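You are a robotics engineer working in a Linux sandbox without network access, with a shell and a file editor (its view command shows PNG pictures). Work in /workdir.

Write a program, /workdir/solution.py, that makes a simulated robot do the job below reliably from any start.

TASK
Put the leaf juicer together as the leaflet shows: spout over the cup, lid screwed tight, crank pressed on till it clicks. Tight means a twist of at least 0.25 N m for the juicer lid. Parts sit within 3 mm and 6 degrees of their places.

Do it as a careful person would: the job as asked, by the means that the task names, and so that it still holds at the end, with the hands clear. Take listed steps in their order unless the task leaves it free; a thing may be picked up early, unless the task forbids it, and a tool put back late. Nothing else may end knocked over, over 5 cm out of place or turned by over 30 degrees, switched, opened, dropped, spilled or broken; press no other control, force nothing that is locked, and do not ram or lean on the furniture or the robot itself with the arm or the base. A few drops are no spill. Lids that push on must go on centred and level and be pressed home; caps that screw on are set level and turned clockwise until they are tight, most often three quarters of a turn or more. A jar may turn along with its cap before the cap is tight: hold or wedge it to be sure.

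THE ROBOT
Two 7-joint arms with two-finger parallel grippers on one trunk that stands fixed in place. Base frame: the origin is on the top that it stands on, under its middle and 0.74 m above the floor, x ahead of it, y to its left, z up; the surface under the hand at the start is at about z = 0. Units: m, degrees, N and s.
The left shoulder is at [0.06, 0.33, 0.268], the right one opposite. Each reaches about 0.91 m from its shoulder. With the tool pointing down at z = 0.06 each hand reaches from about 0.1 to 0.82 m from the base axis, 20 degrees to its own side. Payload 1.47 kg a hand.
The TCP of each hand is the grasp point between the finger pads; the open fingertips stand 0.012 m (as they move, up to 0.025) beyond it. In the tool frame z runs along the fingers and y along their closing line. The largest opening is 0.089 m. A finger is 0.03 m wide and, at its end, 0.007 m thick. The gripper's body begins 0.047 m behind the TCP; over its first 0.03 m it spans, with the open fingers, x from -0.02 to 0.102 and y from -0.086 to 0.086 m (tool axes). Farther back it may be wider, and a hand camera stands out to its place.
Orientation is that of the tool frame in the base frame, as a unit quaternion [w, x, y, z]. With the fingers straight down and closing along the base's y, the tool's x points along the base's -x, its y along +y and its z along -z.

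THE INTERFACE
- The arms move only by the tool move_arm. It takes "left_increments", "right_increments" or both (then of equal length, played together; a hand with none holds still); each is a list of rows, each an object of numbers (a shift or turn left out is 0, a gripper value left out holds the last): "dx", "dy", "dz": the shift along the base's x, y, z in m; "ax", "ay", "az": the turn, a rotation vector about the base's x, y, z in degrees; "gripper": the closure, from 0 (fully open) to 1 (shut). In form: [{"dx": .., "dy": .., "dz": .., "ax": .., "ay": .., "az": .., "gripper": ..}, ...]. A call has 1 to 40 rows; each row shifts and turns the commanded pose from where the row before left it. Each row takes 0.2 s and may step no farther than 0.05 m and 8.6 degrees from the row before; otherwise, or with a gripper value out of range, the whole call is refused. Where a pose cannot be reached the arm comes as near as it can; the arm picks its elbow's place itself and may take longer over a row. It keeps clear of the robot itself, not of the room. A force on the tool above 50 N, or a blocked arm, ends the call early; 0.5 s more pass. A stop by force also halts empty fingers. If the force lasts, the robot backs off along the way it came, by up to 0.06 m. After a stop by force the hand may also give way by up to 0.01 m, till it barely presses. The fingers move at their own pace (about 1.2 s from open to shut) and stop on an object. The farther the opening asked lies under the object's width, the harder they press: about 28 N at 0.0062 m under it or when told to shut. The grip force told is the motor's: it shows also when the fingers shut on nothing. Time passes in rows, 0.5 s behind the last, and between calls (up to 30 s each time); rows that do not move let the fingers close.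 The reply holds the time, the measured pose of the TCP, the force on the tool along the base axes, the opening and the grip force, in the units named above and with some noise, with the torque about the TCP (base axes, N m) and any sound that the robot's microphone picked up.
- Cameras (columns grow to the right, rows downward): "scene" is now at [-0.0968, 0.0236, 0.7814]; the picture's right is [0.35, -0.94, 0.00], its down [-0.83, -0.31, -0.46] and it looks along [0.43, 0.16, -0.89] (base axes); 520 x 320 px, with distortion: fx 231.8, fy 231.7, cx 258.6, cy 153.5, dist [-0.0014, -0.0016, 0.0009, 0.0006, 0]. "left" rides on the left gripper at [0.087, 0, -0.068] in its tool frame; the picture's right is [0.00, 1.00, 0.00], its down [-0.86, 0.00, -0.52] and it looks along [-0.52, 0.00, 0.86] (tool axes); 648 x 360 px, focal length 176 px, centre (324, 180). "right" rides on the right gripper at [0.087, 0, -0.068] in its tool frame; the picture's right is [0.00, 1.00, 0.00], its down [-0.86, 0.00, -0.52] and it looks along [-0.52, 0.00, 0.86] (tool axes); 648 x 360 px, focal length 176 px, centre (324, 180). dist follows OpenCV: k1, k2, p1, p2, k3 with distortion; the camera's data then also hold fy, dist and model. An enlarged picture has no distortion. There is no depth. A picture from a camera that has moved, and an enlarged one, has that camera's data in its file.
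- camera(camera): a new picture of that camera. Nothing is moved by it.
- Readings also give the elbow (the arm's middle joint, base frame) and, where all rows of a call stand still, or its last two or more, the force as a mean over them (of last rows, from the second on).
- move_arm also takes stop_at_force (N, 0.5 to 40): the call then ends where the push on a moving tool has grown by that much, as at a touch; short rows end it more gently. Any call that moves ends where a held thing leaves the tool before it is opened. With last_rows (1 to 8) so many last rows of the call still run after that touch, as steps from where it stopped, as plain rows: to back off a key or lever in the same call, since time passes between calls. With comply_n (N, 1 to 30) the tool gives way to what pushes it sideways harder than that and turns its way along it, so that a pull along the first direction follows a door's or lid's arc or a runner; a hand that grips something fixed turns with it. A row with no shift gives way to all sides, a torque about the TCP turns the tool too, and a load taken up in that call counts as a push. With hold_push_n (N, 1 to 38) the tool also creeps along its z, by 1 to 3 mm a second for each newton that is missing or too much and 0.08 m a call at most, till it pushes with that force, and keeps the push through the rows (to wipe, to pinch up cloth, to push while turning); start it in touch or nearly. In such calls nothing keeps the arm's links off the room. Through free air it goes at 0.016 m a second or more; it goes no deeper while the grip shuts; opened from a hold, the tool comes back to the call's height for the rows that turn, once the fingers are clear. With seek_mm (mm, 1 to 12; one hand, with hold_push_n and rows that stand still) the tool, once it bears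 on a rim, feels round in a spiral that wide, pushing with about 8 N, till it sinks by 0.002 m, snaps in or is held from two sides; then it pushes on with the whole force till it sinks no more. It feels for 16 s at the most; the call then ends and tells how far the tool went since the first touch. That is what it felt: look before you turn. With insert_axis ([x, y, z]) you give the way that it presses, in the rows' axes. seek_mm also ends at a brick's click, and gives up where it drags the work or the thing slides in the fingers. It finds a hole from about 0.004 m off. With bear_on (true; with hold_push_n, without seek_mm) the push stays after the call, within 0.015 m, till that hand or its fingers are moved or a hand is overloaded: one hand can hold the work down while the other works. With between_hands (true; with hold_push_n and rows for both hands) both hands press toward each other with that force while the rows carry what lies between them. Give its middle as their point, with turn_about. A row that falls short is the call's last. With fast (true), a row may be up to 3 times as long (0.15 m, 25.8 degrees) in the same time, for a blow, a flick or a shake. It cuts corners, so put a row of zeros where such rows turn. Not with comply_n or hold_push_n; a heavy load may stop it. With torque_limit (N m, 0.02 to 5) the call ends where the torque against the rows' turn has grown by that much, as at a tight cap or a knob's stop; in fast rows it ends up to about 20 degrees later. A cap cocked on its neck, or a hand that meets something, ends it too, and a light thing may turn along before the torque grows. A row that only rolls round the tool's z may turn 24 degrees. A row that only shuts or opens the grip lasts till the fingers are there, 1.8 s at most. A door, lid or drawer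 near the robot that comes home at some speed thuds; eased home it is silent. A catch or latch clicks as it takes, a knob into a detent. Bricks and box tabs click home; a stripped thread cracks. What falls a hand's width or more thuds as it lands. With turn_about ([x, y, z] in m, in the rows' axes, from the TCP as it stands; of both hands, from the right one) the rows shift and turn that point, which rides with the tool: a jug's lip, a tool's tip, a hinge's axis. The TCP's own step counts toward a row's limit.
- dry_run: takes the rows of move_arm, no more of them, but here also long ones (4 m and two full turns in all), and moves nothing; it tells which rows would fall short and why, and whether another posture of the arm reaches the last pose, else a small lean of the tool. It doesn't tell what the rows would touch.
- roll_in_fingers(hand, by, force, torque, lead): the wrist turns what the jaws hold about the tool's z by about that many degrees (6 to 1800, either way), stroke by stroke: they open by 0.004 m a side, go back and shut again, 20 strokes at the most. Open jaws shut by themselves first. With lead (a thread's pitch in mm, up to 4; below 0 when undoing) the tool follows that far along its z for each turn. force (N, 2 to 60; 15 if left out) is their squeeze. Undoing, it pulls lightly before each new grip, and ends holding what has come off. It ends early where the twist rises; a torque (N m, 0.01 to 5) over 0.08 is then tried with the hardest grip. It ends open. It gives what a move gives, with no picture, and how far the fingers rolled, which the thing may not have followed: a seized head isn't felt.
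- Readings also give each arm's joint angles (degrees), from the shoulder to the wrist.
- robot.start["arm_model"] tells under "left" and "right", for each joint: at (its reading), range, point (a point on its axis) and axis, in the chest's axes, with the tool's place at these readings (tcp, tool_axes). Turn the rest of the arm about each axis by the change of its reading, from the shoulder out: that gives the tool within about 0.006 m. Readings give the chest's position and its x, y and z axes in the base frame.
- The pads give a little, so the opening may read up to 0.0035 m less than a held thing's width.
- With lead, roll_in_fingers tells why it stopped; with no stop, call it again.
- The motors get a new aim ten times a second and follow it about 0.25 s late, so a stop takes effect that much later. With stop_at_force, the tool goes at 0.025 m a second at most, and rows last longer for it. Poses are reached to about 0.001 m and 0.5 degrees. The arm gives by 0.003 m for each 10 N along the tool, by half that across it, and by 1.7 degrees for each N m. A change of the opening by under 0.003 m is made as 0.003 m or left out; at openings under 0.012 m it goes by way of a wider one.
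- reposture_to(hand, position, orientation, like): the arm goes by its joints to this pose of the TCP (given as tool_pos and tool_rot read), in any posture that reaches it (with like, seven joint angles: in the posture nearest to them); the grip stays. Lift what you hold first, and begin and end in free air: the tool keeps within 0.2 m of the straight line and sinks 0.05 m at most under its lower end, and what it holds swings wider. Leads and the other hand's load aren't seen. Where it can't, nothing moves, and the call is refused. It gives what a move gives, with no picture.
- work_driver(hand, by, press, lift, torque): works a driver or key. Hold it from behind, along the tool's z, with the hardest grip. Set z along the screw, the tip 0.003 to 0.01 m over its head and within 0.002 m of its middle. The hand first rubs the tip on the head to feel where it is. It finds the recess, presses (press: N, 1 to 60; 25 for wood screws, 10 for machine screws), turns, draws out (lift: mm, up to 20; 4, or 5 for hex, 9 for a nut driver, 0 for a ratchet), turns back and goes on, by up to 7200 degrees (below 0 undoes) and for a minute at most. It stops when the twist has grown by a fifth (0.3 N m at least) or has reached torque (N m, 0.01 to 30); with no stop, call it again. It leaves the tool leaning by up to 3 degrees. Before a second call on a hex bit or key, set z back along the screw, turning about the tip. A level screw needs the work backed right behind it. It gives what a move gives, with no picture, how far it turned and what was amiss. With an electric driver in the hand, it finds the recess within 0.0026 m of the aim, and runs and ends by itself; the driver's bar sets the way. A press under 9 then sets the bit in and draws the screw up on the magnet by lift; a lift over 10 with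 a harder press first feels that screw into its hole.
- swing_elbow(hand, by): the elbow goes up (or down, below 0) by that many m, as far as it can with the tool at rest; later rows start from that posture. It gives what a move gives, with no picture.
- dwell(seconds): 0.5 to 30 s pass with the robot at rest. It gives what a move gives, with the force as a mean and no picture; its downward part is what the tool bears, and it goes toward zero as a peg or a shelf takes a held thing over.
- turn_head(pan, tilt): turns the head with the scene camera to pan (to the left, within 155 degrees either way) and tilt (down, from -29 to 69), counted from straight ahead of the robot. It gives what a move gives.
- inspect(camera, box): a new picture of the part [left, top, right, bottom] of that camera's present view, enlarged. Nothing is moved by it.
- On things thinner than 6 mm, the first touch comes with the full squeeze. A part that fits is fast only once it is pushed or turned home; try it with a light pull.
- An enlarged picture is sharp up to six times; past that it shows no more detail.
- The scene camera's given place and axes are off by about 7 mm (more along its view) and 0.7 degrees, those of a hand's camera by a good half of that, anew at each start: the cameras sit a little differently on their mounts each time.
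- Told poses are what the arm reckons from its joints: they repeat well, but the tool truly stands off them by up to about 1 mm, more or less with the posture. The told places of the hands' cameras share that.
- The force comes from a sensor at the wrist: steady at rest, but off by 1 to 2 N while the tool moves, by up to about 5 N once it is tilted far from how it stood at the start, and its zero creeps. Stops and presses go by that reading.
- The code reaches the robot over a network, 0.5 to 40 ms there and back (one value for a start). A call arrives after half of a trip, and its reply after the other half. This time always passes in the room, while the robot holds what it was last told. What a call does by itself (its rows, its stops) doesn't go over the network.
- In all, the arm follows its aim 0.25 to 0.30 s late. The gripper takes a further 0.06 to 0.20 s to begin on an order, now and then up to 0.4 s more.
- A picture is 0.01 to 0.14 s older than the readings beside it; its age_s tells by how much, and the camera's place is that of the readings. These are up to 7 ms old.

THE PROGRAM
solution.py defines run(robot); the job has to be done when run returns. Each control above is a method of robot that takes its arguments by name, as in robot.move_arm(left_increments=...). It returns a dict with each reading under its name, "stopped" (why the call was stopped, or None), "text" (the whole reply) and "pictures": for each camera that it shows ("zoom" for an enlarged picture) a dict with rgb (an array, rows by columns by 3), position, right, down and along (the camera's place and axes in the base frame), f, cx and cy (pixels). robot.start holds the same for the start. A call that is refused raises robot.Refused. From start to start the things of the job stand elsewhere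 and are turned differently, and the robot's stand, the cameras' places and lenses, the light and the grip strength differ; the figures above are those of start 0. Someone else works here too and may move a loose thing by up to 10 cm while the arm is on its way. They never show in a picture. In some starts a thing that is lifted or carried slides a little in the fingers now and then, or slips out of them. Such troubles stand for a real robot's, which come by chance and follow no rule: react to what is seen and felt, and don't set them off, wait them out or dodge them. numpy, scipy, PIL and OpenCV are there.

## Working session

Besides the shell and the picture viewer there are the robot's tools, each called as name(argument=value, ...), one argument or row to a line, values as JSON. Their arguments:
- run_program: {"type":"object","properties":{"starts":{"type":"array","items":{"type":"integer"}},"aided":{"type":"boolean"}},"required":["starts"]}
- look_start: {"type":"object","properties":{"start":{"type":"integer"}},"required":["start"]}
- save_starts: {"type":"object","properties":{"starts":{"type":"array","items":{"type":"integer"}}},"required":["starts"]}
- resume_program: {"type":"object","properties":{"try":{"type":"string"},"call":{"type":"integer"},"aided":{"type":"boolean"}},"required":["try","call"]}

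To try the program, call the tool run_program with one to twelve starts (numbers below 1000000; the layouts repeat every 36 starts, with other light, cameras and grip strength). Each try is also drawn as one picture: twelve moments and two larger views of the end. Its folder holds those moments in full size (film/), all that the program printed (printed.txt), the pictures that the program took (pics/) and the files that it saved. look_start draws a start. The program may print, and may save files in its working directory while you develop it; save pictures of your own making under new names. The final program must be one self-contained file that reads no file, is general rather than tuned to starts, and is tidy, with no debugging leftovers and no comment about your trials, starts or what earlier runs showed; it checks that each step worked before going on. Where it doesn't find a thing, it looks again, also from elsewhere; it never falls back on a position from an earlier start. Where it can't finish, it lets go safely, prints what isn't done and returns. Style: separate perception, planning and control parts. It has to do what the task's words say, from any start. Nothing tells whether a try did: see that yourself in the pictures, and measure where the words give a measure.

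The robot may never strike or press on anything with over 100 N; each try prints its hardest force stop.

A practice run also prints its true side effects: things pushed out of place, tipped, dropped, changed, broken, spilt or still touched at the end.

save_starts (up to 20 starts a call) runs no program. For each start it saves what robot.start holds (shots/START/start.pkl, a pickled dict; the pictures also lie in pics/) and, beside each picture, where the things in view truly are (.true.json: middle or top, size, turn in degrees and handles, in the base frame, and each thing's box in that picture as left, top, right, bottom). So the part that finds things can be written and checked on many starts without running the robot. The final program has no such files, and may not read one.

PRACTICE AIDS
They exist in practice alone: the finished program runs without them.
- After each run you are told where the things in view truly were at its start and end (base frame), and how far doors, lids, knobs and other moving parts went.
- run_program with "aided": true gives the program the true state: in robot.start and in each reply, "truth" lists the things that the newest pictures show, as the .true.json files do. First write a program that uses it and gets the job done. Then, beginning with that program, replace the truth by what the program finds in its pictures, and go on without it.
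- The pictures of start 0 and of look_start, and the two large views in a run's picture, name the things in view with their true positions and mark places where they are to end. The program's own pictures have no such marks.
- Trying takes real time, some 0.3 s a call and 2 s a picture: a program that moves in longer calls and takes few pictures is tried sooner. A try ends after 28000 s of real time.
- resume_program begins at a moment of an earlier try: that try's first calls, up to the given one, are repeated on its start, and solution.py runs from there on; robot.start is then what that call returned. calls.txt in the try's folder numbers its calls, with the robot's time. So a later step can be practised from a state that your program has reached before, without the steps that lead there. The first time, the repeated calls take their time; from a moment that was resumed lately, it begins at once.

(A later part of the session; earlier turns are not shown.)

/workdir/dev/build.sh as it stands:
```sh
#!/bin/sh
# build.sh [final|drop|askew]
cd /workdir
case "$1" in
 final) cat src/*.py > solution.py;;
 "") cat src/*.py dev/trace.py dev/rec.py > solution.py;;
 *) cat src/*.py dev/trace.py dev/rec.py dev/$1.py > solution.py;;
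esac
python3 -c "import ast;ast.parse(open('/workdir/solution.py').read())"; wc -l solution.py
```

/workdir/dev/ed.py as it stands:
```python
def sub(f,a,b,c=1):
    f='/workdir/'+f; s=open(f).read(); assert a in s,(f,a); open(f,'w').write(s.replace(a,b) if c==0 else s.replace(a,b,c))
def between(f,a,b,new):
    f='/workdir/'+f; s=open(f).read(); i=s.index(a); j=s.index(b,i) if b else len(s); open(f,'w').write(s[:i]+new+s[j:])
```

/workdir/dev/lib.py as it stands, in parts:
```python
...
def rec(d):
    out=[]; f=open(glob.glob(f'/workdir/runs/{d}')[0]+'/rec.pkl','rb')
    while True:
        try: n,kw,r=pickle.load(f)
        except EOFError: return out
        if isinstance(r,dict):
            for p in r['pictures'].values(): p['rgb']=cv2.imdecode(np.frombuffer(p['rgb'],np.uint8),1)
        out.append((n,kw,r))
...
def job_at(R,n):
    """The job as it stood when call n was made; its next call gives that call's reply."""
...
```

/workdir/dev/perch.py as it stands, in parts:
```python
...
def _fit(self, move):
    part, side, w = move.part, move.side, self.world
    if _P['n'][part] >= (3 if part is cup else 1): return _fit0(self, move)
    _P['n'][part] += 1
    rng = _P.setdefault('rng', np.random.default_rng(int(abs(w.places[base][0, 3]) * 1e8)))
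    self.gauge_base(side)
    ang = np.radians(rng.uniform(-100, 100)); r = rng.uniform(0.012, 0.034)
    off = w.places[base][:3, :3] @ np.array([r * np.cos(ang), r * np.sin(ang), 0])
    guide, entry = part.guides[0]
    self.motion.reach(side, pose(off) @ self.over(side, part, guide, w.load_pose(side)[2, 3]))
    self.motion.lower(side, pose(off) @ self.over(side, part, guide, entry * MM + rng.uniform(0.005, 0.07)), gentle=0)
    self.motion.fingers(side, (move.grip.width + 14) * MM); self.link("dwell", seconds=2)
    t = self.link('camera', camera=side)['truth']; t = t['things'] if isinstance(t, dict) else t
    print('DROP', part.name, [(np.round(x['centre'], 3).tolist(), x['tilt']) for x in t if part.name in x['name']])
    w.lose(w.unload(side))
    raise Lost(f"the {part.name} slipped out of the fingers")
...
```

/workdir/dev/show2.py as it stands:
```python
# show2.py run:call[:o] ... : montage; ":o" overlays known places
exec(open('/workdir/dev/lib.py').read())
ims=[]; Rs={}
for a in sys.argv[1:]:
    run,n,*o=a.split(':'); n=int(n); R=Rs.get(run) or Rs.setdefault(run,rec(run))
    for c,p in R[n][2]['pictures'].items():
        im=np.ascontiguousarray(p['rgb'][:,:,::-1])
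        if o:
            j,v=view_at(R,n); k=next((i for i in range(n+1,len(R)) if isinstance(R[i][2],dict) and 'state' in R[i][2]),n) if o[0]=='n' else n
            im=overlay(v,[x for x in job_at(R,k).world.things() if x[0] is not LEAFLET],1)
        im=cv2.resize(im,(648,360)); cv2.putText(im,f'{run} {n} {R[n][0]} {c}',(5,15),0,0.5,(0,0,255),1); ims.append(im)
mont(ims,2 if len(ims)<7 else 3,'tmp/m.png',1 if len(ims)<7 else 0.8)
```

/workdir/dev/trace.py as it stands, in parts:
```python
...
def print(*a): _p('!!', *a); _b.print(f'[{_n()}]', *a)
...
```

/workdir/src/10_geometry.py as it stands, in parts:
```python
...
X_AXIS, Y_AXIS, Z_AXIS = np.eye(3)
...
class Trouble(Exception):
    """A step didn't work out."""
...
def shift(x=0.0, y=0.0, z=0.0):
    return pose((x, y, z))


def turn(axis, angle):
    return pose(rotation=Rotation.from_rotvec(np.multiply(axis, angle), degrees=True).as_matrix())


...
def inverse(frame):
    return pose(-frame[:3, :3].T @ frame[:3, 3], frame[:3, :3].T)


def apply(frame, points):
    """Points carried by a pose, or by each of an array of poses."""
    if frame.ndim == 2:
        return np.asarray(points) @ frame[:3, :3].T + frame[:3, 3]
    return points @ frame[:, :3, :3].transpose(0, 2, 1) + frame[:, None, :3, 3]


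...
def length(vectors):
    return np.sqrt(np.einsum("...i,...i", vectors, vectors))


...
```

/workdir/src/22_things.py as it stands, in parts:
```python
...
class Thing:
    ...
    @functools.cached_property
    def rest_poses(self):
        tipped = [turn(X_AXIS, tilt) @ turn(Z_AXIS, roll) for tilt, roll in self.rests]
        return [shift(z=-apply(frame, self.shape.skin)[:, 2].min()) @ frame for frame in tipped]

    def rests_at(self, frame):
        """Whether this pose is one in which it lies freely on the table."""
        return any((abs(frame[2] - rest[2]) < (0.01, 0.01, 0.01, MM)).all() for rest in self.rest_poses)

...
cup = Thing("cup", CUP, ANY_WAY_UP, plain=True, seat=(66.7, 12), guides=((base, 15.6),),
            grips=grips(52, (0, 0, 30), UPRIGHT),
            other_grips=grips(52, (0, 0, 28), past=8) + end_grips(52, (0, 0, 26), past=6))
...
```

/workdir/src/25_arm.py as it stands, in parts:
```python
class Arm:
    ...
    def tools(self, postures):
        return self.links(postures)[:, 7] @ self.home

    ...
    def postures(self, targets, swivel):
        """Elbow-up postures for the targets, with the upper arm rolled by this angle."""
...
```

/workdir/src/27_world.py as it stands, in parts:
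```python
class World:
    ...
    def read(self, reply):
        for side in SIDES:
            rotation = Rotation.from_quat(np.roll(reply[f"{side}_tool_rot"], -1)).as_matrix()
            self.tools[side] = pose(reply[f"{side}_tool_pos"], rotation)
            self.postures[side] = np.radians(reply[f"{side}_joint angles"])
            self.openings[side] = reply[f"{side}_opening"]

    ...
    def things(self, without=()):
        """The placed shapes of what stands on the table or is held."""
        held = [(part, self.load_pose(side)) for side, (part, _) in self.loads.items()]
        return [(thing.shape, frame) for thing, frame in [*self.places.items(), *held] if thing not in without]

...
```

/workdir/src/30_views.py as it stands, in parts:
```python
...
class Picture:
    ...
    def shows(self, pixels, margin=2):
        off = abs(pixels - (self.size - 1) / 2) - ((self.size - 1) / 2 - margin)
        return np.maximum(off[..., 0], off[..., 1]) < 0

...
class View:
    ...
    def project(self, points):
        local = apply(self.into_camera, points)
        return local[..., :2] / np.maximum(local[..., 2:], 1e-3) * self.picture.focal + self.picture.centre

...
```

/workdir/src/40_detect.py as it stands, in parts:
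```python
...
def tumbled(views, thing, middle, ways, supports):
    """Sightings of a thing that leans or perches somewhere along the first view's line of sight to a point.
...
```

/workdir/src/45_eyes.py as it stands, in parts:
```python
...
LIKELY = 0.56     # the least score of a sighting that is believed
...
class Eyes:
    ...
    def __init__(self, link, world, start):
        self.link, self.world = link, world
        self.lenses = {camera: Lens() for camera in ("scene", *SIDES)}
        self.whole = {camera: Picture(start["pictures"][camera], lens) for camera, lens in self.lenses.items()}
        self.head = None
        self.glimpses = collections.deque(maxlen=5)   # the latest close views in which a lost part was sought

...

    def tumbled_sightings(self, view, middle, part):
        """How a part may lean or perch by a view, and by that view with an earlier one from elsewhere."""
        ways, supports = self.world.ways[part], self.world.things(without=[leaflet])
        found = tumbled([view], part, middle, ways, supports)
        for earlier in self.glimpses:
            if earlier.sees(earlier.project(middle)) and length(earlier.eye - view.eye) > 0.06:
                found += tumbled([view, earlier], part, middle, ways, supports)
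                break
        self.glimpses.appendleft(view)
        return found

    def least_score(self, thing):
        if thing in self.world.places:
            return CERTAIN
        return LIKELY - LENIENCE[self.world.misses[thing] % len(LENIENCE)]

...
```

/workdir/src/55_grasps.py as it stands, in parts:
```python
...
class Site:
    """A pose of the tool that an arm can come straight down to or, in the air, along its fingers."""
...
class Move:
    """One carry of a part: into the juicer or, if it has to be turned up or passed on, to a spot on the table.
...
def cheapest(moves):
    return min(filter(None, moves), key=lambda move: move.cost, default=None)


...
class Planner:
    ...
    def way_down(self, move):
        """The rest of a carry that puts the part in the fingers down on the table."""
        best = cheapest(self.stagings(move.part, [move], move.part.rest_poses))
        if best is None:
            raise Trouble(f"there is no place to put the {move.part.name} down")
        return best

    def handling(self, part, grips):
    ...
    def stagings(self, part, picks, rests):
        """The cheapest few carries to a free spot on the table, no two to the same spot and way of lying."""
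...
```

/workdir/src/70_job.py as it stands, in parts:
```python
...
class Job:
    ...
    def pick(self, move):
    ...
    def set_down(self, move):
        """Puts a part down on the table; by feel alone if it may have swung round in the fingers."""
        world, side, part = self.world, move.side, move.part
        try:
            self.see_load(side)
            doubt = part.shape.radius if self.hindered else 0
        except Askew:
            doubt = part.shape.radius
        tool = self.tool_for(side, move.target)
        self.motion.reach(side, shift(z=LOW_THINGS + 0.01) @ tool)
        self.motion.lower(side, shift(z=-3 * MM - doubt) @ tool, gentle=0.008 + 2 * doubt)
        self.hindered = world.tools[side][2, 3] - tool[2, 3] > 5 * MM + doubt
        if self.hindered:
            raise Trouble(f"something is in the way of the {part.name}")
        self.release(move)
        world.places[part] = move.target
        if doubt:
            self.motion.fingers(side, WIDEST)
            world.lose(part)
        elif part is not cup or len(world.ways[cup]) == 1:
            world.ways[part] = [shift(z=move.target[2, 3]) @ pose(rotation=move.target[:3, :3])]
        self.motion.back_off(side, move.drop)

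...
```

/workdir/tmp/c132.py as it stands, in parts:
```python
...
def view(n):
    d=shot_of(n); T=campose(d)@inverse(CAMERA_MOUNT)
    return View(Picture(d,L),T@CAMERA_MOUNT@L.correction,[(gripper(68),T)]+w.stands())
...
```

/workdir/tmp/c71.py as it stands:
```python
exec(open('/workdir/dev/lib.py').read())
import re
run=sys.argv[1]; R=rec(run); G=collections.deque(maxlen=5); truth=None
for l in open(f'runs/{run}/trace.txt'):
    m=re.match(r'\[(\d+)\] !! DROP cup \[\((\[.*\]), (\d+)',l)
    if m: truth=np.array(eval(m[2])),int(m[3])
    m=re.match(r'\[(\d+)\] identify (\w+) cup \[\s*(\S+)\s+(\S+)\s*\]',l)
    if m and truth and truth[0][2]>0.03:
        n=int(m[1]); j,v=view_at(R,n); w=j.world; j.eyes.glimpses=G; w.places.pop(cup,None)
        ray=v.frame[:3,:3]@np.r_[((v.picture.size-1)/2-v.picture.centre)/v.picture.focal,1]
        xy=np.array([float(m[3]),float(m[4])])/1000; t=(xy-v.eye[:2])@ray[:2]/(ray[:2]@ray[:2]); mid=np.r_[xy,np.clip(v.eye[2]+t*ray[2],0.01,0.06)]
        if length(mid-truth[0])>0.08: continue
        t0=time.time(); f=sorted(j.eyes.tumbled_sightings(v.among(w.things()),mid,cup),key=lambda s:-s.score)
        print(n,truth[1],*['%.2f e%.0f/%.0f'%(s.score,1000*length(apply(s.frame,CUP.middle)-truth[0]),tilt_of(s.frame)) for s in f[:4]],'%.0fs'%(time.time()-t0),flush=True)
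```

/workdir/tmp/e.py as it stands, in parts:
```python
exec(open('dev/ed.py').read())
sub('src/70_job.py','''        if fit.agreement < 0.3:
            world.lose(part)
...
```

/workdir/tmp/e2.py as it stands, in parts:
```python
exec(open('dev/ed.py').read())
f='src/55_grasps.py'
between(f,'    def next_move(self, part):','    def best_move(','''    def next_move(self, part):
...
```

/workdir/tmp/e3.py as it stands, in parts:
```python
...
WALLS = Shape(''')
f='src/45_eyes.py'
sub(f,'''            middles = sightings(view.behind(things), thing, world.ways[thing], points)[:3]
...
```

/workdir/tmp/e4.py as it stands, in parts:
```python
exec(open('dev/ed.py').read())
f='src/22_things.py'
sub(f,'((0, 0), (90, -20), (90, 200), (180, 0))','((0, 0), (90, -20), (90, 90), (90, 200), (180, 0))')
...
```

```bash
cd /workdir; python3 - <<'E'
exec(open('dev/ed.py').read())
between('src/45_eyes.py','    def tumbled_sightings(','    def least_score(','''    def tumbled_sightings(self, view, middle, part):
        """How a part may lean or perch: by this view and an earlier one from elsewhere or, failing that, by this."""
        ways, supports = self.world.ways[part], self.world.things(without=[leaflet])
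        earlier = [glimpse for glimpse in self.glimpses
                   if glimpse.picture.shows(glimpse.project(middle)) and length(glimpse.eye - view.eye) > 0.06]
        self.glimpses.append(view)
        found = tumbled([view, earlier[-1]], part, middle, ways, supports) if earlier else []
        if not any(sighting.score > LIKELY - 0.03 for sighting in found):
            found += tumbled([view], part, middle, ways, supports)
        return found

''')
sub('src/45_eyes.py','deque(maxlen=5) ','deque(maxlen=6) ')
f='src/22_things.py' if 'def rest_poses' in open('src/22_things.py').read() else 'src/20_models.py'
sub(f,'''        tipped = [turn(X_AXIS, tilt) @ turn(Z_AXIS, roll) for tilt, roll in self.rests]
        return [shift(z=-apply(frame, self.shape.skin)[:, 2].min()) @ frame for frame in tipped]
''','''        return [self.grounded(turn(X_AXIS, tilt) @ turn(Z_AXIS, roll)) for tilt, roll in self.rests]

    def grounded(self, frame):
        """A pose raised or lowered until the thing just touches the table."""
        return shift(z=-apply(frame, self.shape.skin)[:, 2].min()) @ frame
''')
sub('src/55_grasps.py','''        """The rest of a carry that puts the part in the fingers down on the table."""
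        best = cheapest(self.stagings(move.part, [move], move.part.rest_poses))
        if best is None:
            raise Trouble(f"there is no place to put the {move.part.name} down")
        return best
''','''        """The rest of a carry that puts the part in the fingers on the table, if need be tilted as it was taken."""
        part = move.part
        for rests in (part.rest_poses, [part.grounded(move.pick.tool @ inverse(move.hold))]):
            if best := cheapest(self.stagings(part, [move], rests)):
                return best
        raise Trouble(f"there is no place to put the {part.name} down")
''')
sub('src/70_job.py','doubt = part.shape.radius if self.hindered else 0','doubt = part.shape.radius if self.hindered or not part.rests_at(move.target) else 0')
E
awk 'length>120' src/*.py
cat > tmp/c71b.py <<'E'
exec(open('/workdir/dev/lib.py').read())
R=rec('043_start71'); j=job_at(R,205); w=j.world; P=j.planner
side=list(w.loads)[0]; part,grasp=w.loads[side]; T=w.tools[side]
for g in cup.other_grips[-2:]+cup.other_grips[-3:-2]:
  if abs(g.width-52)<1:
    site=Site(shift(z=-0.125)@T,T,np.array([w.postures[side]]*3),0)
    m=P.way_down(Move(cup,side,g,inverse(grasp),site)); print(m.target.round(2),cup.rests_at(m.target),m.cost); break
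E
python3 tmp/c71b.py
(python3 tmp/c71.py 043_start71 > tmp/fa.txt 2>&1 & (python3 tmp/c71.py 043_start67) > tmp/fb.txt 2>&1; wait); cut -c1-32 tmp/fa.txt | paste - - -; echo; cut -c1-32 tmp/fb.txt | paste - - -
```

```text
[[ 0.13 -0.19 -0.97  0.4 ]
 [-0.67  0.71 -0.23  0.13]
 [ 0.73  0.68 -0.04  0.03]
 [ 0.    0.    0.    1.  ]] False 1.1397343371793236
79 0 0.46 e5/163 0.44 e6/16 0.43	87 0 0.55 e2/178 0.54 e7/0 0.50 	91 0 0.59 e2/1 0.57 e3/4 0.56 e4
98 0 0.45 e24/2 0.44 e13/89 0.43	99 0 0.60 e1/0 0.58 e2/179 0.48 	104 0 0.60 e1/0 0.57 e1/180 0.57
108 0 0.60 e1/0 0.58 e1/180 0.56	109 0 0.58 e1/180 0.56 e4/3 0.56	154 0 0.59 e15/159 0.59 e16/8 0.
159 0 0.60 e5/2 0.58 e3/177 0.58	165 0 0.56 e1/2 0.56 e28/102 0.5	166 0 0.57 e1/2 0.57 e1/2 0.55 e
177 0 0.53 e11/15 0.51 e5/178 0.	183 0 0.53 e2/178 0.49 e11/166 0	184 0 0.54 e10/174 0.52 e10/17 0
188 0 0.53 e12/14 0.52 e9/15 0.5	189 0 0.54 e1/179 0.51 e8/19 0.5	193 0 0.53 e2/2 0.53 e21/93 0.50

107 15 0.60 e1/165 0.60 e2/165 0	112 15 0.66 e1/15 0.66 e1/15 0.6	116 15 0.66 e1/15 0.66 e1/15 0.6
120 15 0.67 e1/15 0.67 e1/15 0.6	159 0 0.49 e6/2 0.48 e2/179 0.42	164 0 0.55 e2/0 0.54 e2/3 0.51 e
168 0 0.59 e1/1 0.55 e1/178 0.52	173 0 0.60 e1/1 0.58 e1/179 0.53	178 0 0.56 e2/179 0.56 e1/180 0.
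182 0 0.57 e1/0 0.56 e1/179 0.56	184 0 0.56 e2/1 0.54 e2/179 0.49	194 0 0.59 e1/1 0.58 e3/178 0.53
200 0 0.63 e2/0 0.53 e16/159 0.5	201 0 0.55 e2/180 0.54 e19/22 0.	205 0 0.62 e2/1 0.57 e19/25 0.53
209 0 0.57 e3/1 0.57 e2/180 0.53	210 0 0.55 e3/2 0.48 e44/47 0.47	244 0 0.55 e6/179 0.52 e2/0 0.45
249 0 0.58 e7/179 0.52 e6/2 0.47	250 0 0.56 e2/0 0.55 e2/179 0.55	260 0 0.53 e3/2 0.53 e6/2 0.48 e
264 0 0.53 e6/1 0.52 e9/4 0.52 e		
```

```bash
cd /workdir; sed -i 's/(3 if part is cup else 1)/(2 if part is cup else 1)/; s/rng.uniform(0.005, 0.07)/rng.uniform(0.005, 0.03)/' dev/perch.py; echo "PATIENCE = 6" >> dev/perch.py; dev/build.sh perch; rm -rf runs/02[0-8]_* runs/01*_*
```

```text
2890 solution.py
```

run_program(
  starts=[71,67,74,76],
  aided=true,
)

```text
start 71: the program ran to its end; ended at 565 s after 339 calls; force stops 0; side effects: none; picture: runs/044_start71/film.png
truly, at the start (base frame, m): juice cup middle [0.288, 0.102, 0.026], turned 14.0 degrees; foam sieve middle [0.323, -0.003, 0.012], turned -133.0 degrees; spouted bowl middle [0.198, 0.348, 0.035], turned -176.0 degrees; strainer basket middle [0.534, 0.487, 0.031], turned -152.0 degrees; seal ring middle [0.425, 0.62, 0.005], turned -40.0 degrees; juicer auger middle [0.397, 0.364, 0.053], turned 2.0 degrees; juicer lid middle [0.161, 0.218, 0.022], turned -164.0 degrees; juicer crank middle [0.109, -0.058, 0.011], turned 106.0 degrees; juicer leaflet middle [0.613, 0.123, 0.133], turned -124.0 degrees
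truly, at the end (base frame, m): juice cup middle [0.281, 0.227, 0.038], turned 108.0 degrees; foam sieve middle [0.281, 0.227, 0.062], turned -49.0 degrees; spouted bowl middle [0.198, 0.348, 0.035], turned -176.0 degrees; strainer basket middle [0.534, 0.487, 0.031], turned -152.0 degrees; seal ring middle [0.425, 0.62, 0.005], turned -40.0 degrees; juicer auger middle [0.397, 0.364, 0.053], turned 2.0 degrees; juicer lid middle [0.161, 0.218, 0.022], turned -164.0 degrees; juicer crank middle [0.109, -0.058, 0.011], turned 106.0 degrees; juicer leaflet middle [0.613, 0.123, 0.133], turned -124.0 degrees
[68] DROP cup [([0.254, 0.234, 0.043], 0)]
[68] Trouble: the cup slipped out of the fingers.
[86] Trouble: the cup isn't where it was.
[138] DROP cup [([0.254, 0.237, 0.043], 0)]
[138] Trouble: the cup slipped out of the fingers.
[224] Trouble: the sieve isn't under the hand.
[247] Trouble: the sieve slipped out of the fingers.
[279] DROP sieve [([0.277, 0.212, 0.076], 0)]
[279] Trouble: the sieve slipped out of the fingers.
[339] cpu 214.8

start 67: the program ran to its end; ended at 369 s after 250 calls; force stops 0; side effects: none; picture: runs/044_start67/film.png
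truly, at the start (base frame, m): juice cup middle [0.222, -0.13, 0.026], turned 0.0 degrees; foam sieve middle [0.362, 0.056, 0.012], turned 130.0 degrees; spouted bowl middle [0.434, -0.114, 0.035], turned 43.0 degrees; strainer basket middle [0.71, -0.464, 0.031], turned 145.0 degrees; seal ring middle [0.575, -0.236, 0.005], turned -24.0 degrees; juicer auger middle [0.515, -0.597, 0.053], turned -118.0 degrees; juicer lid middle [0.381, -0.047, 0.022], turned -12.0 degrees; juicer crank middle [0.054, -0.173, 0.011], turned 30.0 degrees; juicer leaflet middle [0.232, -0.574, 0.133], turned 122.0 degrees
truly, at the end (base frame, m): juice cup middle [0.368, -0.21, 0.038], turned 10.0 degrees; foam sieve middle [0.368, -0.21, 0.062], turned 138.0 degrees; spouted bowl middle [0.434, -0.114, 0.035], turned 43.0 degrees; strainer basket middle [0.71, -0.464, 0.031], turned 145.0 degrees; seal ring middle [0.575, -0.236, 0.005], turned -24.0 degrees; juicer auger middle [0.515, -0.597, 0.053], turned -118.0 degrees; juicer lid middle [0.381, -0.047, 0.022], turned -12.0 degrees; juicer crank middle [0.054, -0.173, 0.011], turned 30.0 degrees; juicer leaflet middle [0.232, -0.574, 0.133], turned 122.0 degrees
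[72] DROP cup [([0.368, -0.193, 0.043], 0)]
[72] Trouble: the cup slipped out of the fingers.
[124] DROP cup [([0.326, -0.147, 0.032], 16)]
[124] Trouble: the cup slipped out of the fingers.
[201] DROP sieve [([0.361, -0.196, 0.076], 0)]
[201] Trouble: the sieve slipped out of the fingers.
[250] cpu 104.6

start 74: the program ran to its end; ended at 453 s after 289 calls; force stops 0; side effects: none; picture: runs/044_start74/film.png
truly, at the start (base frame, m): juice cup middle [0.27, -0.4, 0.026], turned 47.0 degrees; foam sieve middle [0.495, -0.309, 0.012], turned 113.0 degrees; spouted bowl middle [0.234, -0.106, 0.035], turned 149.0 degrees; strainer basket middle [0.089, -0.2, 0.031], turned 90.0 degrees; seal ring middle [0.274, -0.016, 0.005], turned 148.0 degrees; juicer auger middle [0.407, -0.138, 0.053], turned -139.0 degrees; juicer lid middle [0.464, -0.498, 0.022], turned 40.0 degrees; juicer crank middle [0.577, -0.552, 0.011], turned 105.0 degrees; juicer leaflet middle [0.594, -0.036, 0.133], turned -55.0 degrees
truly, at the end (base frame, m): juice cup middle [0.335, -0.282, 0.041], turned 83.0 degrees; foam sieve middle [0.495, -0.309, 0.012], turned 113.0 degrees; spouted bowl middle [0.234, -0.106, 0.035], turned 149.0 degrees; strainer basket middle [0.089, -0.2, 0.031], turned 90.0 degrees; seal ring middle [0.274, -0.016, 0.005], turned 148.0 degrees; juicer auger middle [0.407, -0.138, 0.053], turned -139.0 degrees; juicer lid middle [0.464, -0.498, 0.022], turned 40.0 degrees; juicer crank middle [0.577, -0.552, 0.011], turned 105.0 degrees; juicer leaflet middle [0.594, -0.036, 0.133], turned -55.0 degrees
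[48] Trouble: the cup isn't under the hand.
[86] DROP cup [([0.329, -0.306, 0.043], 0)]
[86] Trouble: the cup slipped out of the fingers.
[137] DROP cup [([0.357, -0.274, 0.043], 0)]
[137] Trouble: the cup slipped out of the fingers.
[197] Trouble: the cup doesn't sit right.
[203] Trouble: the cup isn't where it was.
[231] Trouble: the cup wasn't found.
[257] Trouble: the cup wasn't found.
[286] Trouble: the cup wasn't found.
[289] cpu 134.3

start 76: the program ran to its end; ended at 396 s after 262 calls; force stops 0; side effects: none; picture: runs/044_start76/film.png
truly, at the start (base frame, m): juice cup middle [0.641, -0.305, 0.026], turned -85.0 degrees; foam sieve middle [0.435, -0.543, 0.012], turned -51.0 degrees; spouted bowl middle [0.386, -0.112, 0.035], turned -61.0 degrees; strainer basket middle [0.263, 0.009, 0.031], turned 113.0 degrees; seal ring middle [0.017, 0.145, 0.005], turned 0.0 degrees; juicer auger middle [0.092, 0.021, 0.053], turned -64.0 degrees; juicer lid middle [0.496, -0.152, 0.022], turned 63.0 degrees; juicer crank middle [0.445, -0.368, 0.011], turned 44.0 degrees; juicer leaflet middle [0.59, 0.022, 0.133], turned -48.0 degrees
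truly, at the end (base frame, m): juice cup middle [0.338, -0.285, 0.038], turned -43.0 degrees; foam sieve middle [0.338, -0.284, 0.062], turned 174.0 degrees; spouted bowl middle [0.386, -0.112, 0.035], turned -61.0 degrees; strainer basket middle [0.263, 0.009, 0.031], turned 113.0 degrees; seal ring middle [0.017, 0.145, 0.005], turned 0.0 degrees; juicer auger middle [0.092, 0.021, 0.053], turned -64.0 degrees; juicer lid middle [0.496, -0.152, 0.022], turned 63.0 degrees; juicer crank middle [0.445, -0.368, 0.011], turned 44.0 degrees
[80] DROP cup [([0.37, -0.276, 0.043], 6)]
[80] Trouble: the cup slipped out of the fingers.
[127] DROP cup [([0.353, -0.301, 0.043], 0)]
[127] Trouble: the cup slipped out of the fingers.
[217] DROP sieve [([0.372, -0.312, 0.038], 83)]
[217] Trouble: the sieve slipped out of the fingers.
[262] cpu 115.3
```

```bash
cd /workdir; dev/t 044_start74 137 240 200 | grep -v "go left\|go right" | head -60; python3 dev/show2.py 044_start74:197:n 044_start74:202:n 044_start74:188:n 044_start74:191:n 2>&1 | tail -3; awk '$1>=170&&$1<=207{printf "%s:%s ",$1,substr($4,1,4)}' runs/044_start74/calls.txt
```

```text
[137] !! DROP cup [([0.357, -0.274, 0.043], 0)]
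[137] !! Trouble: the cup slipped out of the fingers.
[143] seated? cup False
[147]   tumbled (0.57 [ 356.5 -272.9    6.2] yaw -30 tilt 2.6) (0.56 [ 356.  -274.    66.9] yaw 117 tilt 179.9)
[147] identify right cup [ 357.3 -275.5] -> None  
[147] plan cup right pitch 0 0 seat cost 0.6 (0.1 0.1) 0.5s
[152]   tumbled (0.57 [ 355.7 -274.1   66.7] yaw 123 tilt 179.8) (0.56 [ 356.6 -275.8   14.4] yaw -158 tilt 2.1)
[152] identify right cup [ 355.9 -274. ] -> None  
[152] plan cup left pitch 0 0 from giver 180 [ 380. -300.  300.] yaw -90 tilt 90.0 seat cost 6.1 (1.2 0.0) 1.8s
[156]   tumbled (0.58 [ 357.3 -272.6   15.3] yaw -49 tilt 2.2) (0.57 [ 355.7 -274.    66.8] yaw 107 tilt 179.7)
[156] identify right cup [ 355.8 -274. ] -> None  
[156] plan cup right pitch 0 0 seat cost 0.3 (0.1 0.1) 0.6s
[160]   tumbled (0.52 [ 355.3 -273.1   68.6] yaw 20 tilt 179.6) (0.50 [ 358.9 -276.1   54.1] yaw 27 tilt 155.5)
[160] identify right cup [ 356.6 -273.3] -> None  NO
[161]   tumbled (0.57 [ 357.7 -274.3   14.7] yaw -102 tilt 2.1) (0.57 [ 356.9 -276.    62.7] yaw -145 tilt 177.5)
[161] identify right cup [ 381.  -292.3] -> ('cup', '[ 360. -278.   52.] yaw 0 tilt 180.0') (cup 180 0.64) (cup 0 0.49) (cup 90 0.45) (cup 90 0.44) 
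[161] plan cup left pitch 0 0 from giver 180 [ 380. -300.  300.] yaw -90 tilt 90.0 seat cost 6.8 (1.2 0.0) 1.6s
[167] probe True [0]
[167] plan cup right pitch 0 0 seat cost 0.3 (0.1 0.1) 0.7s
[169] probe False [0]
[174]   locate cup agr 0.34 v0.5 d [ 3.3 -2.6  0.6] [0.1 0.1 0. ] [ 363.3 -280.6    0.6] yaw 0 tilt 0.2
[180]   load cup agr 0.39 v0.9 d [ 0.3  0.2 -7.8] [ 0. -1. -0.] [ 363.8 -280.5  159. ] yaw 0 tilt 0.7
[183]   load cup agr 0.41 v1.0 d [ 1.3 -0.4 -2. ] [-0.9 -0.6 -0.2] [ 337.7 -284.3  161.5] yaw 0 tilt 1.5
[187]   load cup agr 0.52 v0.3 d [ 0.3  0.  -1.7] [-0.4 -2.4 -0.1] [ 339.7 -285.6   21. ] yaw 0 tilt 2.8
[187]   locate base agr 0.55 v0.5 d [-0.2 -0.2 -0.1] [0. 0. 0.] [ 290.6 -238.    -0.1] yaw -45 tilt 0.0
[190]   load cup agr 0.53 v0.4 d [ 0.4  0.  -0.1] [ 0.2 -0.3  0.1] [ 338.  -284.4   21. ] yaw 0 tilt 0.5
[190]   locate base agr 0.56 v0.4 d [-0.   0.1 -0.1] [ 0.   0.  -0.1] [ 290.6 -237.9   -0.1] yaw -45 tilt 0.0
[192]   touched 3.8 above target [ 337.7 -285.2   11.8] yaw 1 tilt 0.3
[197]   locate cup agr 0.33 v0.8 d [-0.8 -0.2 -0.1] [ 0.2  0.1 -0. ] [ 336.9 -285.2   11.9] yaw 1 tilt 0.2
[197]   locate cup agr 0.64 v0.6 d [-1.7  3.5 -4.8] [3.8 2.6 0. ] [ 336.1 -281.4    7.2] yaw 1 tilt 4.6
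[197] !! Trouble: the cup doesn't sit right.
[197] plan cup left pitch 0 0 seat cost 1.9 (0.8 0.1) 0.4s
[203] identify left cup [ 337.3 -283.2] -> None  NO
[203] !! Trouble: the cup isn't where it was.
[231] !! Trouble: the cup wasn't found.
170:move 171:move 172:move 173:dwel 174:insp 175:move 176:move 177:move 178:move 179:dwel 180:insp 181:repo 182:dwel 183:insp 184:move 185:move 186:dwel 187:insp 188:move 189:dwel 190:insp 191:move 192:move 193:move 194:move 195:move 196:dwel 197:insp 198:move 199:repo 200:repo 201:dwel 202:came 203:insp 204:move 205:repo 206:repo 207:dwel 
```

```bash
cd /workdir; wc -l src/*.py; cat src/27_world.py src/45_eyes.py | cut -c1-200
```

```text
   325 src/10_geometry.py
   108 src/20_models.py
   129 src/22_things.py
    78 src/25_arm.py
    97 src/27_world.py
   211 src/30_views.py
    68 src/35_fit.py
   251 src/40_detect.py
   183 src/45_eyes.py
   258 src/50_routes.py
   382 src/55_grasps.py
   144 src/60_control.py
   542 src/70_job.py
  2776 total


class World:
    """What is known so far of the robot and of the things round it."""

    def __init__(self, start):
        chest = pose(start["chest position"], np.transpose(start["chest axes"]))
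        self.arms = {side: Arm(start["arm_model"][side], chest) for side in SIDES}
        self.postures, self.tools, self.openings = {}, {}, {}
        self.table = None
        self.places = {}    # poses of the things that stand somewhere
        self.fitted = []    # the parts that are in the juicer
        self.loads = {}     # for a hand that holds a part: the part and its pose in the tool's frame
        self.ways = {thing: thing.rest_poses[:thing.usual] for thing in (base, *PARTS)}   # how each may lie now
        self.trails = {}    # where the parts were last that have got away and not been in a hand since
        self.misses = collections.Counter()   # and how often each has been missed in that time
        self.read(start)
        self.tracks = {side: collections.deque([self.postures[side]], 8) for side in SIDES}   # how each arm came here

    def read(self, reply):
        for side in SIDES:
            rotation = Rotation.from_quat(np.roll(reply[f"{side}_tool_rot"], -1)).as_matrix()
            self.tools[side] = pose(reply[f"{side}_tool_pos"], rotation)
            self.postures[side] = np.radians(reply[f"{side}_joint angles"])
            self.openings[side] = reply[f"{side}_opening"]

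    def load_pose(self, side):
        return self.tools[side] @ self.loads[side][1]

    def unload(self, side):
        """Notes that a part has left the fingers where they are. Gives the part."""
        part = self.loads[side][0]
        self.places[part] = self.load_pose(side)
        del self.loads[side]
        return part

    def seat(self, part):
        return self.places[base] @ part.seat_pose

    def middle(self, thing):
        return apply(self.places[thing], thing.shape.middle)

    def changed_near(self, part, before):
        """Whether a part or anything near it lies otherwise than at these earlier places."""
        return any(thing not in before or length(apply(frame - before[thing], thing.shape.skin)).max() > 8 * MM
                   for thing, frame in self.places.items() if length(self.middle(thing) - self.middle(part)) < 0.2)

    def loose_parts(self):
        held = [part for part, _ in self.loads.values()]
        return [part for part in SEARCH_ORDER if part not in self.fitted + held]

    def lose(self, part):
        """Notes that a part may now lie anywhere and any way up."""
        if part in self.places:
            self.trails[part] = self.places.pop(part)[:3, 3]
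        self.ways[part] = part.rest_poses
        self.misses[part] += 1

    def take(self, part):
        """Notes that a hand has got hold of a part. Gives the pose in which it lay."""
        self.trails.pop(part, None)
        del self.misses[part]
        return self.places.pop(part)

    def things(self, without=()):
        """The placed shapes of what stands on the table or is held."""
        held = [(part, self.load_pose(side)) for side, (part, _) in self.loads.items()]
        return [(thing.shape, frame) for thing, frame in [*self.places.items(), *held] if thing not in without]

    def stands(self, foot=ARM_FOOT):
        """The placed shapes of those parts of the robot that never move."""
        return [(MAST, np.eye(4))] + [(foot, arm.foot) for arm in self.arms.values()]

    def keep_outs(self):
        """The stands with the space round them into which the robot won't take a hand."""
        return self.stands(ARM_KEEP_OUT)

    def body(self, side):
        """The placed shapes of an arm and its hand."""
        arm = self.arms[side]
        return [(Shape(Balls(arm.balls(self.postures[side][None])[0], arm.ball_radii)), np.eye(4)),
                (gripper(round(self.openings[side] / MM)), self.tools[side])]

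    def robot_shapes(self):
        return self.stands() + self.body("left") + self.body("right")

    def on_table(self, points, margin):
        return (abs(apply(inverse(self.table), points)[:, :2]) < TABLE_HALF - margin).all(1)

    def table_points(self, spacing, margin, z=0.0):
        spans = [np.arange(margin - half, half - margin, spacing) for half in TABLE_HALF]
        return apply(self.table, grid(*spans, [z]))


def room_at(points, solids):
    """How far points lie from the nearest of these placed shapes."""
    return np.min([shape.gap(frame, points) for shape, frame in solids], axis=0)


# ======================================================================================
# Perception: using the cameras
# ======================================================================================

LIKELY = 0.56     # the least score of a sighting that is believed
CERTAIN = 0.66    # and of one that overrules an earlier sighting elsewhere
FLAWLESS = 0.76   # and of one beyond which no other is sought
LENIENCE = (0, 0, 0.03, 0.06, 0.09)   # how much less will do, in turn, for a part that is missed again and again


class Eyes:
    """Takes pictures with the robot at rest, and enters what they show into the world."""

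    def __init__(self, link, world, start):
        self.link, self.world = link, world
        self.lenses = {camera: Lens() for camera in ("scene", *SIDES)}
        self.whole = {camera: Picture(start["pictures"][camera], lens) for camera, lens in self.lenses.items()}
        self.head = None
        self.glimpses = collections.deque(maxlen=6)   # the latest close views in which a lost part was sought

    def frame(self, camera):
        if camera == "scene":
            return self.head
        return self.world.tools[camera] @ CAMERA_MOUNT @ self.lenses[camera].correction

    def view_of(self, camera, shot):
        if camera == "scene":
            axes = np.column_stack([shot["right"], shot["down"], shot["along"]])
            self.head = pose(shot["position"], Rotation.from_matrix(axes).as_matrix())
        return View(Picture(shot, self.lenses[camera]), self.frame(camera), self.world.robot_shapes())

    def look(self, camera):
        """A camera's whole view, or None as long as it hasn't seen the table to judge colours by."""
        self.link.settle()
        view = self.view_of(camera, self.link("camera", camera=camera)["pictures"][camera])
        if self.world.table is None:
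            top = grid(np.arange(0, 0.5, 0.01), np.arange(-0.3, 0.3, 0.01), [0])
        else:
            top = self.world.table_points(0.015, 0.03)
        lens = self.lenses[camera]
        if self.world.table is not None or lens.table_tint is None:
            tint = table_tint(view.behind(self.world.things()), top)
            lens.table_tint = lens.table_tint if tint is None else tint
        return None if lens.table_tint is None else view

    def look_with_all(self):
        return {camera: view for camera in self.lenses if (view := self.look(camera))}

    def close_up(self, camera, points, margin=0.0):
        """An enlarged view that holds these points and a margin round them."""
        self.link.settle()
        whole = View(self.whole[camera], self.frame(camera))
        size = whole.picture.size
        spread = np.vstack([points + margin * way for way in (*np.eye(3), *-np.eye(3))])
        pixels = np.clip(whole.project(spread), 0, size)
        half = np.clip((np.ptp(pixels, axis=0) / size).max(), 1 / 6, 1) * size / 2
        centre = np.clip((pixels.min(0) + pixels.max(0)) / 2, half, size - half)
        box = [int(round(edge)) for edge in (*(centre - half), *(centre + half))]
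        return self.view_of(camera, self.link("inspect", camera=camera, box=box)["pictures"]["zoom"])

    def see_fingers(self, side):
        """A close view of a hand's own fingers, in the tool's frame, and their outline."""
        outline = finger_outline(self.world.openings[side])
        picture = self.close_up(side, apply(self.world.tools[side], outline.skin), 0.014).picture
        return View(picture, CAMERA_MOUNT), outline

    def calibrate(self, side, sights):
        """Works out from views of its fingers how a hand's camera sits. Tells whether that went well."""
        shifts = grid(*[np.arange(-16, 17, 2) * MM] * 3)

        def support_in(view, outline, some_shifts):
            points, tangents, _ = view.edges_of(outline, np.eye(4))
            pixels, normals = view.normals(points[::2] + some_shifts[:, None], tangents[::2])
            return (view.picture.edge_support(pixels, normals, 3) * view.picture.shows(pixels)).mean(1)

        support = sum(in_batches(functools.partial(support_in, *sight), shifts, 1000) for sight in sights)
        slack = Slack(np.eye(4), (5, 5, 5), (0.5, 0.5, 0.5), pivot=CAMERA_MOUNT)
        fit = max((refine(sights, slack, np.r_[shifts[index] @ CAMERA_MOUNT[:3, :3], 0, 0, 0], (8, 5, 3, 2, 1.5, 1.5))
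                   for index in np.argsort(-support)[:3]), key=lambda fit: fit.agreement)
        self.lenses[side].correction = inverse(CAMERA_MOUNT) @ inverse(fit.frame) @ CAMERA_MOUNT
        return fit.agreement > 0.6

    def find_leaflet(self, views):
        table = self.world.table
        spots = apply(table, grid(np.arange(-0.7, 0.7, 0.04), np.arange(0, 0.43, 0.04), [0]))
        found = search(views, leaflet, leaflet.rest_poses[0], spots, 0.04, yaw_of(table) + np.arange(-30, 31, 15))
        merits = [merit for merit, _ in found] + [0, 0]
        if merits[0] > max(0.6, 1.7 * merits[1]):
            slack = Slack(found[0][1], (12, 12, 0.1), (0.01, 0.01, 3))
            self.world.places[leaflet] = measure([(view, LEAFLET) for view in views], slack).frame

    def examine(self, camera, view):
        """Searches a camera's present view for the things whose places aren't known."""
        world, tried = self.world, []
        for thing in (base, *world.loose_parts()):
            if thing in world.places:
                continue
            things = world.things()
            points = world.table_points(0.01, 0.02, 0.01)
            points = points[room_at(points, things + world.stands()) > 0.005]
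            middles = sightings(view.behind(things), world.table, thing, world.ways[thing], points)[:3]
            if thing in world.trails:
                tops = [apply(frame, shape.skin) for shape, frame in world.things(without=[leaflet])]
                points = np.vstack([points, *tops]) + 0.01 * Z_AXIS
                middles[1:1] = blobs(view.behind([(SURROUNDINGS, world.table)]).among(things), thing.shape,
                                     points[length(points - world.trails[thing]) < 0.4], 2, 0.1)[:3]
            for middle in middles:
                if thing not in world.places and all(length(middle - other) > 0.025 for other in tried):
                    tried.append(middle)
                    self.identify(camera, middle, thing)

    def identify(self, camera, middle, sought):
        """Looks closely at where a thing seems to have its middle, and enters what truly lies there."""
        world = self.world
        rivals = [base] if sought is base else world.loose_parts()
        view = self.close_up(camera, middle[None], sought.shape.radius + 0.035)
        found = explanations(view.behind(world.things()), middle, {thing: world.ways[thing] for thing in rivals},
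                             7 if camera == "scene" else 0.7)
        if sought in world.trails and not (found and found[0].score > FLAWLESS):
            found += self.tumbled_sightings(view.among(world.things()), middle, sought)
        best = max(found, key=lambda sighting: sighting.score, default=None)
        if best and best.score > self.least_score(best.thing):
            world.places[best.thing] = best.frame

    def tumbled_sightings(self, view, middle, part):
        """How a part may lean or perch: by this view and an earlier one from elsewhere or, failing that, by this."""
        ways, supports = self.world.ways[part], self.world.things(without=[leaflet])
        earlier = [glimpse for glimpse in self.glimpses
                   if glimpse.picture.shows(glimpse.project(middle)) and length(glimpse.eye - view.eye) > 0.06]
        self.glimpses.append(view)
        found = tumbled([view, earlier[-1]], part, middle, ways, supports) if earlier else []
        if not any(sighting.score > LIKELY - 0.03 for sighting in found):
            found += tumbled([view], part, middle, ways, supports)
        return found

    def least_score(self, thing):
        if thing in self.world.places:
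            return CERTAIN
        return LIKELY - LENIENCE[self.world.misses[thing] % len(LENIENCE)]

    def sees_seated(self, side, part):
        """Whether a part is in its seat although no hand has set it there."""
        seat = self.world.seat(part)
        view = self.close_up(side, apply(seat, part.shape.skin), 0.02).among(self.world.things(without=[part]))
        fit = measure([(view, part.shape)], Slack(seat, (1.2, 1.2, 0.5), (0.5, 0.5, 2)))
        return rating(view, part, fit) > (0.8 if part.shape.clear else 1) * LIKELY

    def recheck(self, side, part):
        """Makes sure from above of where a part and its neighbours lie, and seeks those that have moved."""
        world, view = self.world, self.look(side)
        if view is None:
            raise Trouble(f"the {side} camera doesn't see the table")
        middle = world.middle(part)
        del world.places[part]
        for other in world.loose_parts():
            if other in world.places and length(world.middle(other) - middle) < 0.25:
                frame, rest_of_view = world.places[other], view.behind(world.things(without=[other]))
                if rest_of_view.sees(view.project(apply(frame, other.shape.skin))).mean() > 0.7:
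                    fit = measure([(rest_of_view, other.shape)], Slack(frame, (6, 6, 0.5), (0.1, 0.1, 3)))
                    world.places[other] = laid_like(fit.frame, frame)
                    if overlap(rest_of_view, other.shape, fit.frame) < 0.25:
                        world.lose(other)
        self.identify(side, middle, part)
        if part not in world.places:
            world.lose(part)
        self.examine(side, view)

    def locate(self, view, thing, shifts, turns):
        """Measures a standing thing near its known place."""
        slack = Slack(self.world.places[thing], shifts, turns)
        return measure([(view.behind(self.world.things(without=[thing])), thing.shape)], slack)

    def locate_load(self, side, view):
        """Measures how a part sits in the fingers. Tells whether it was seen there."""
        world = self.world
        part = world.loads[side][0]
        slack = Slack(world.load_pose(side), (2, 0.7, 2), (1, 3, 2), pivot=world.tools[side] @ shift(z=0.012))
        fit = measure([(view.behind(world.things(without=[part])), part.shape)], slack)
        if fit.agreement > 0.3:
            world.loads[side] = (part, inverse(world.tools[side]) @ fit.frame)
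        return fit.agreement > 0.3
```

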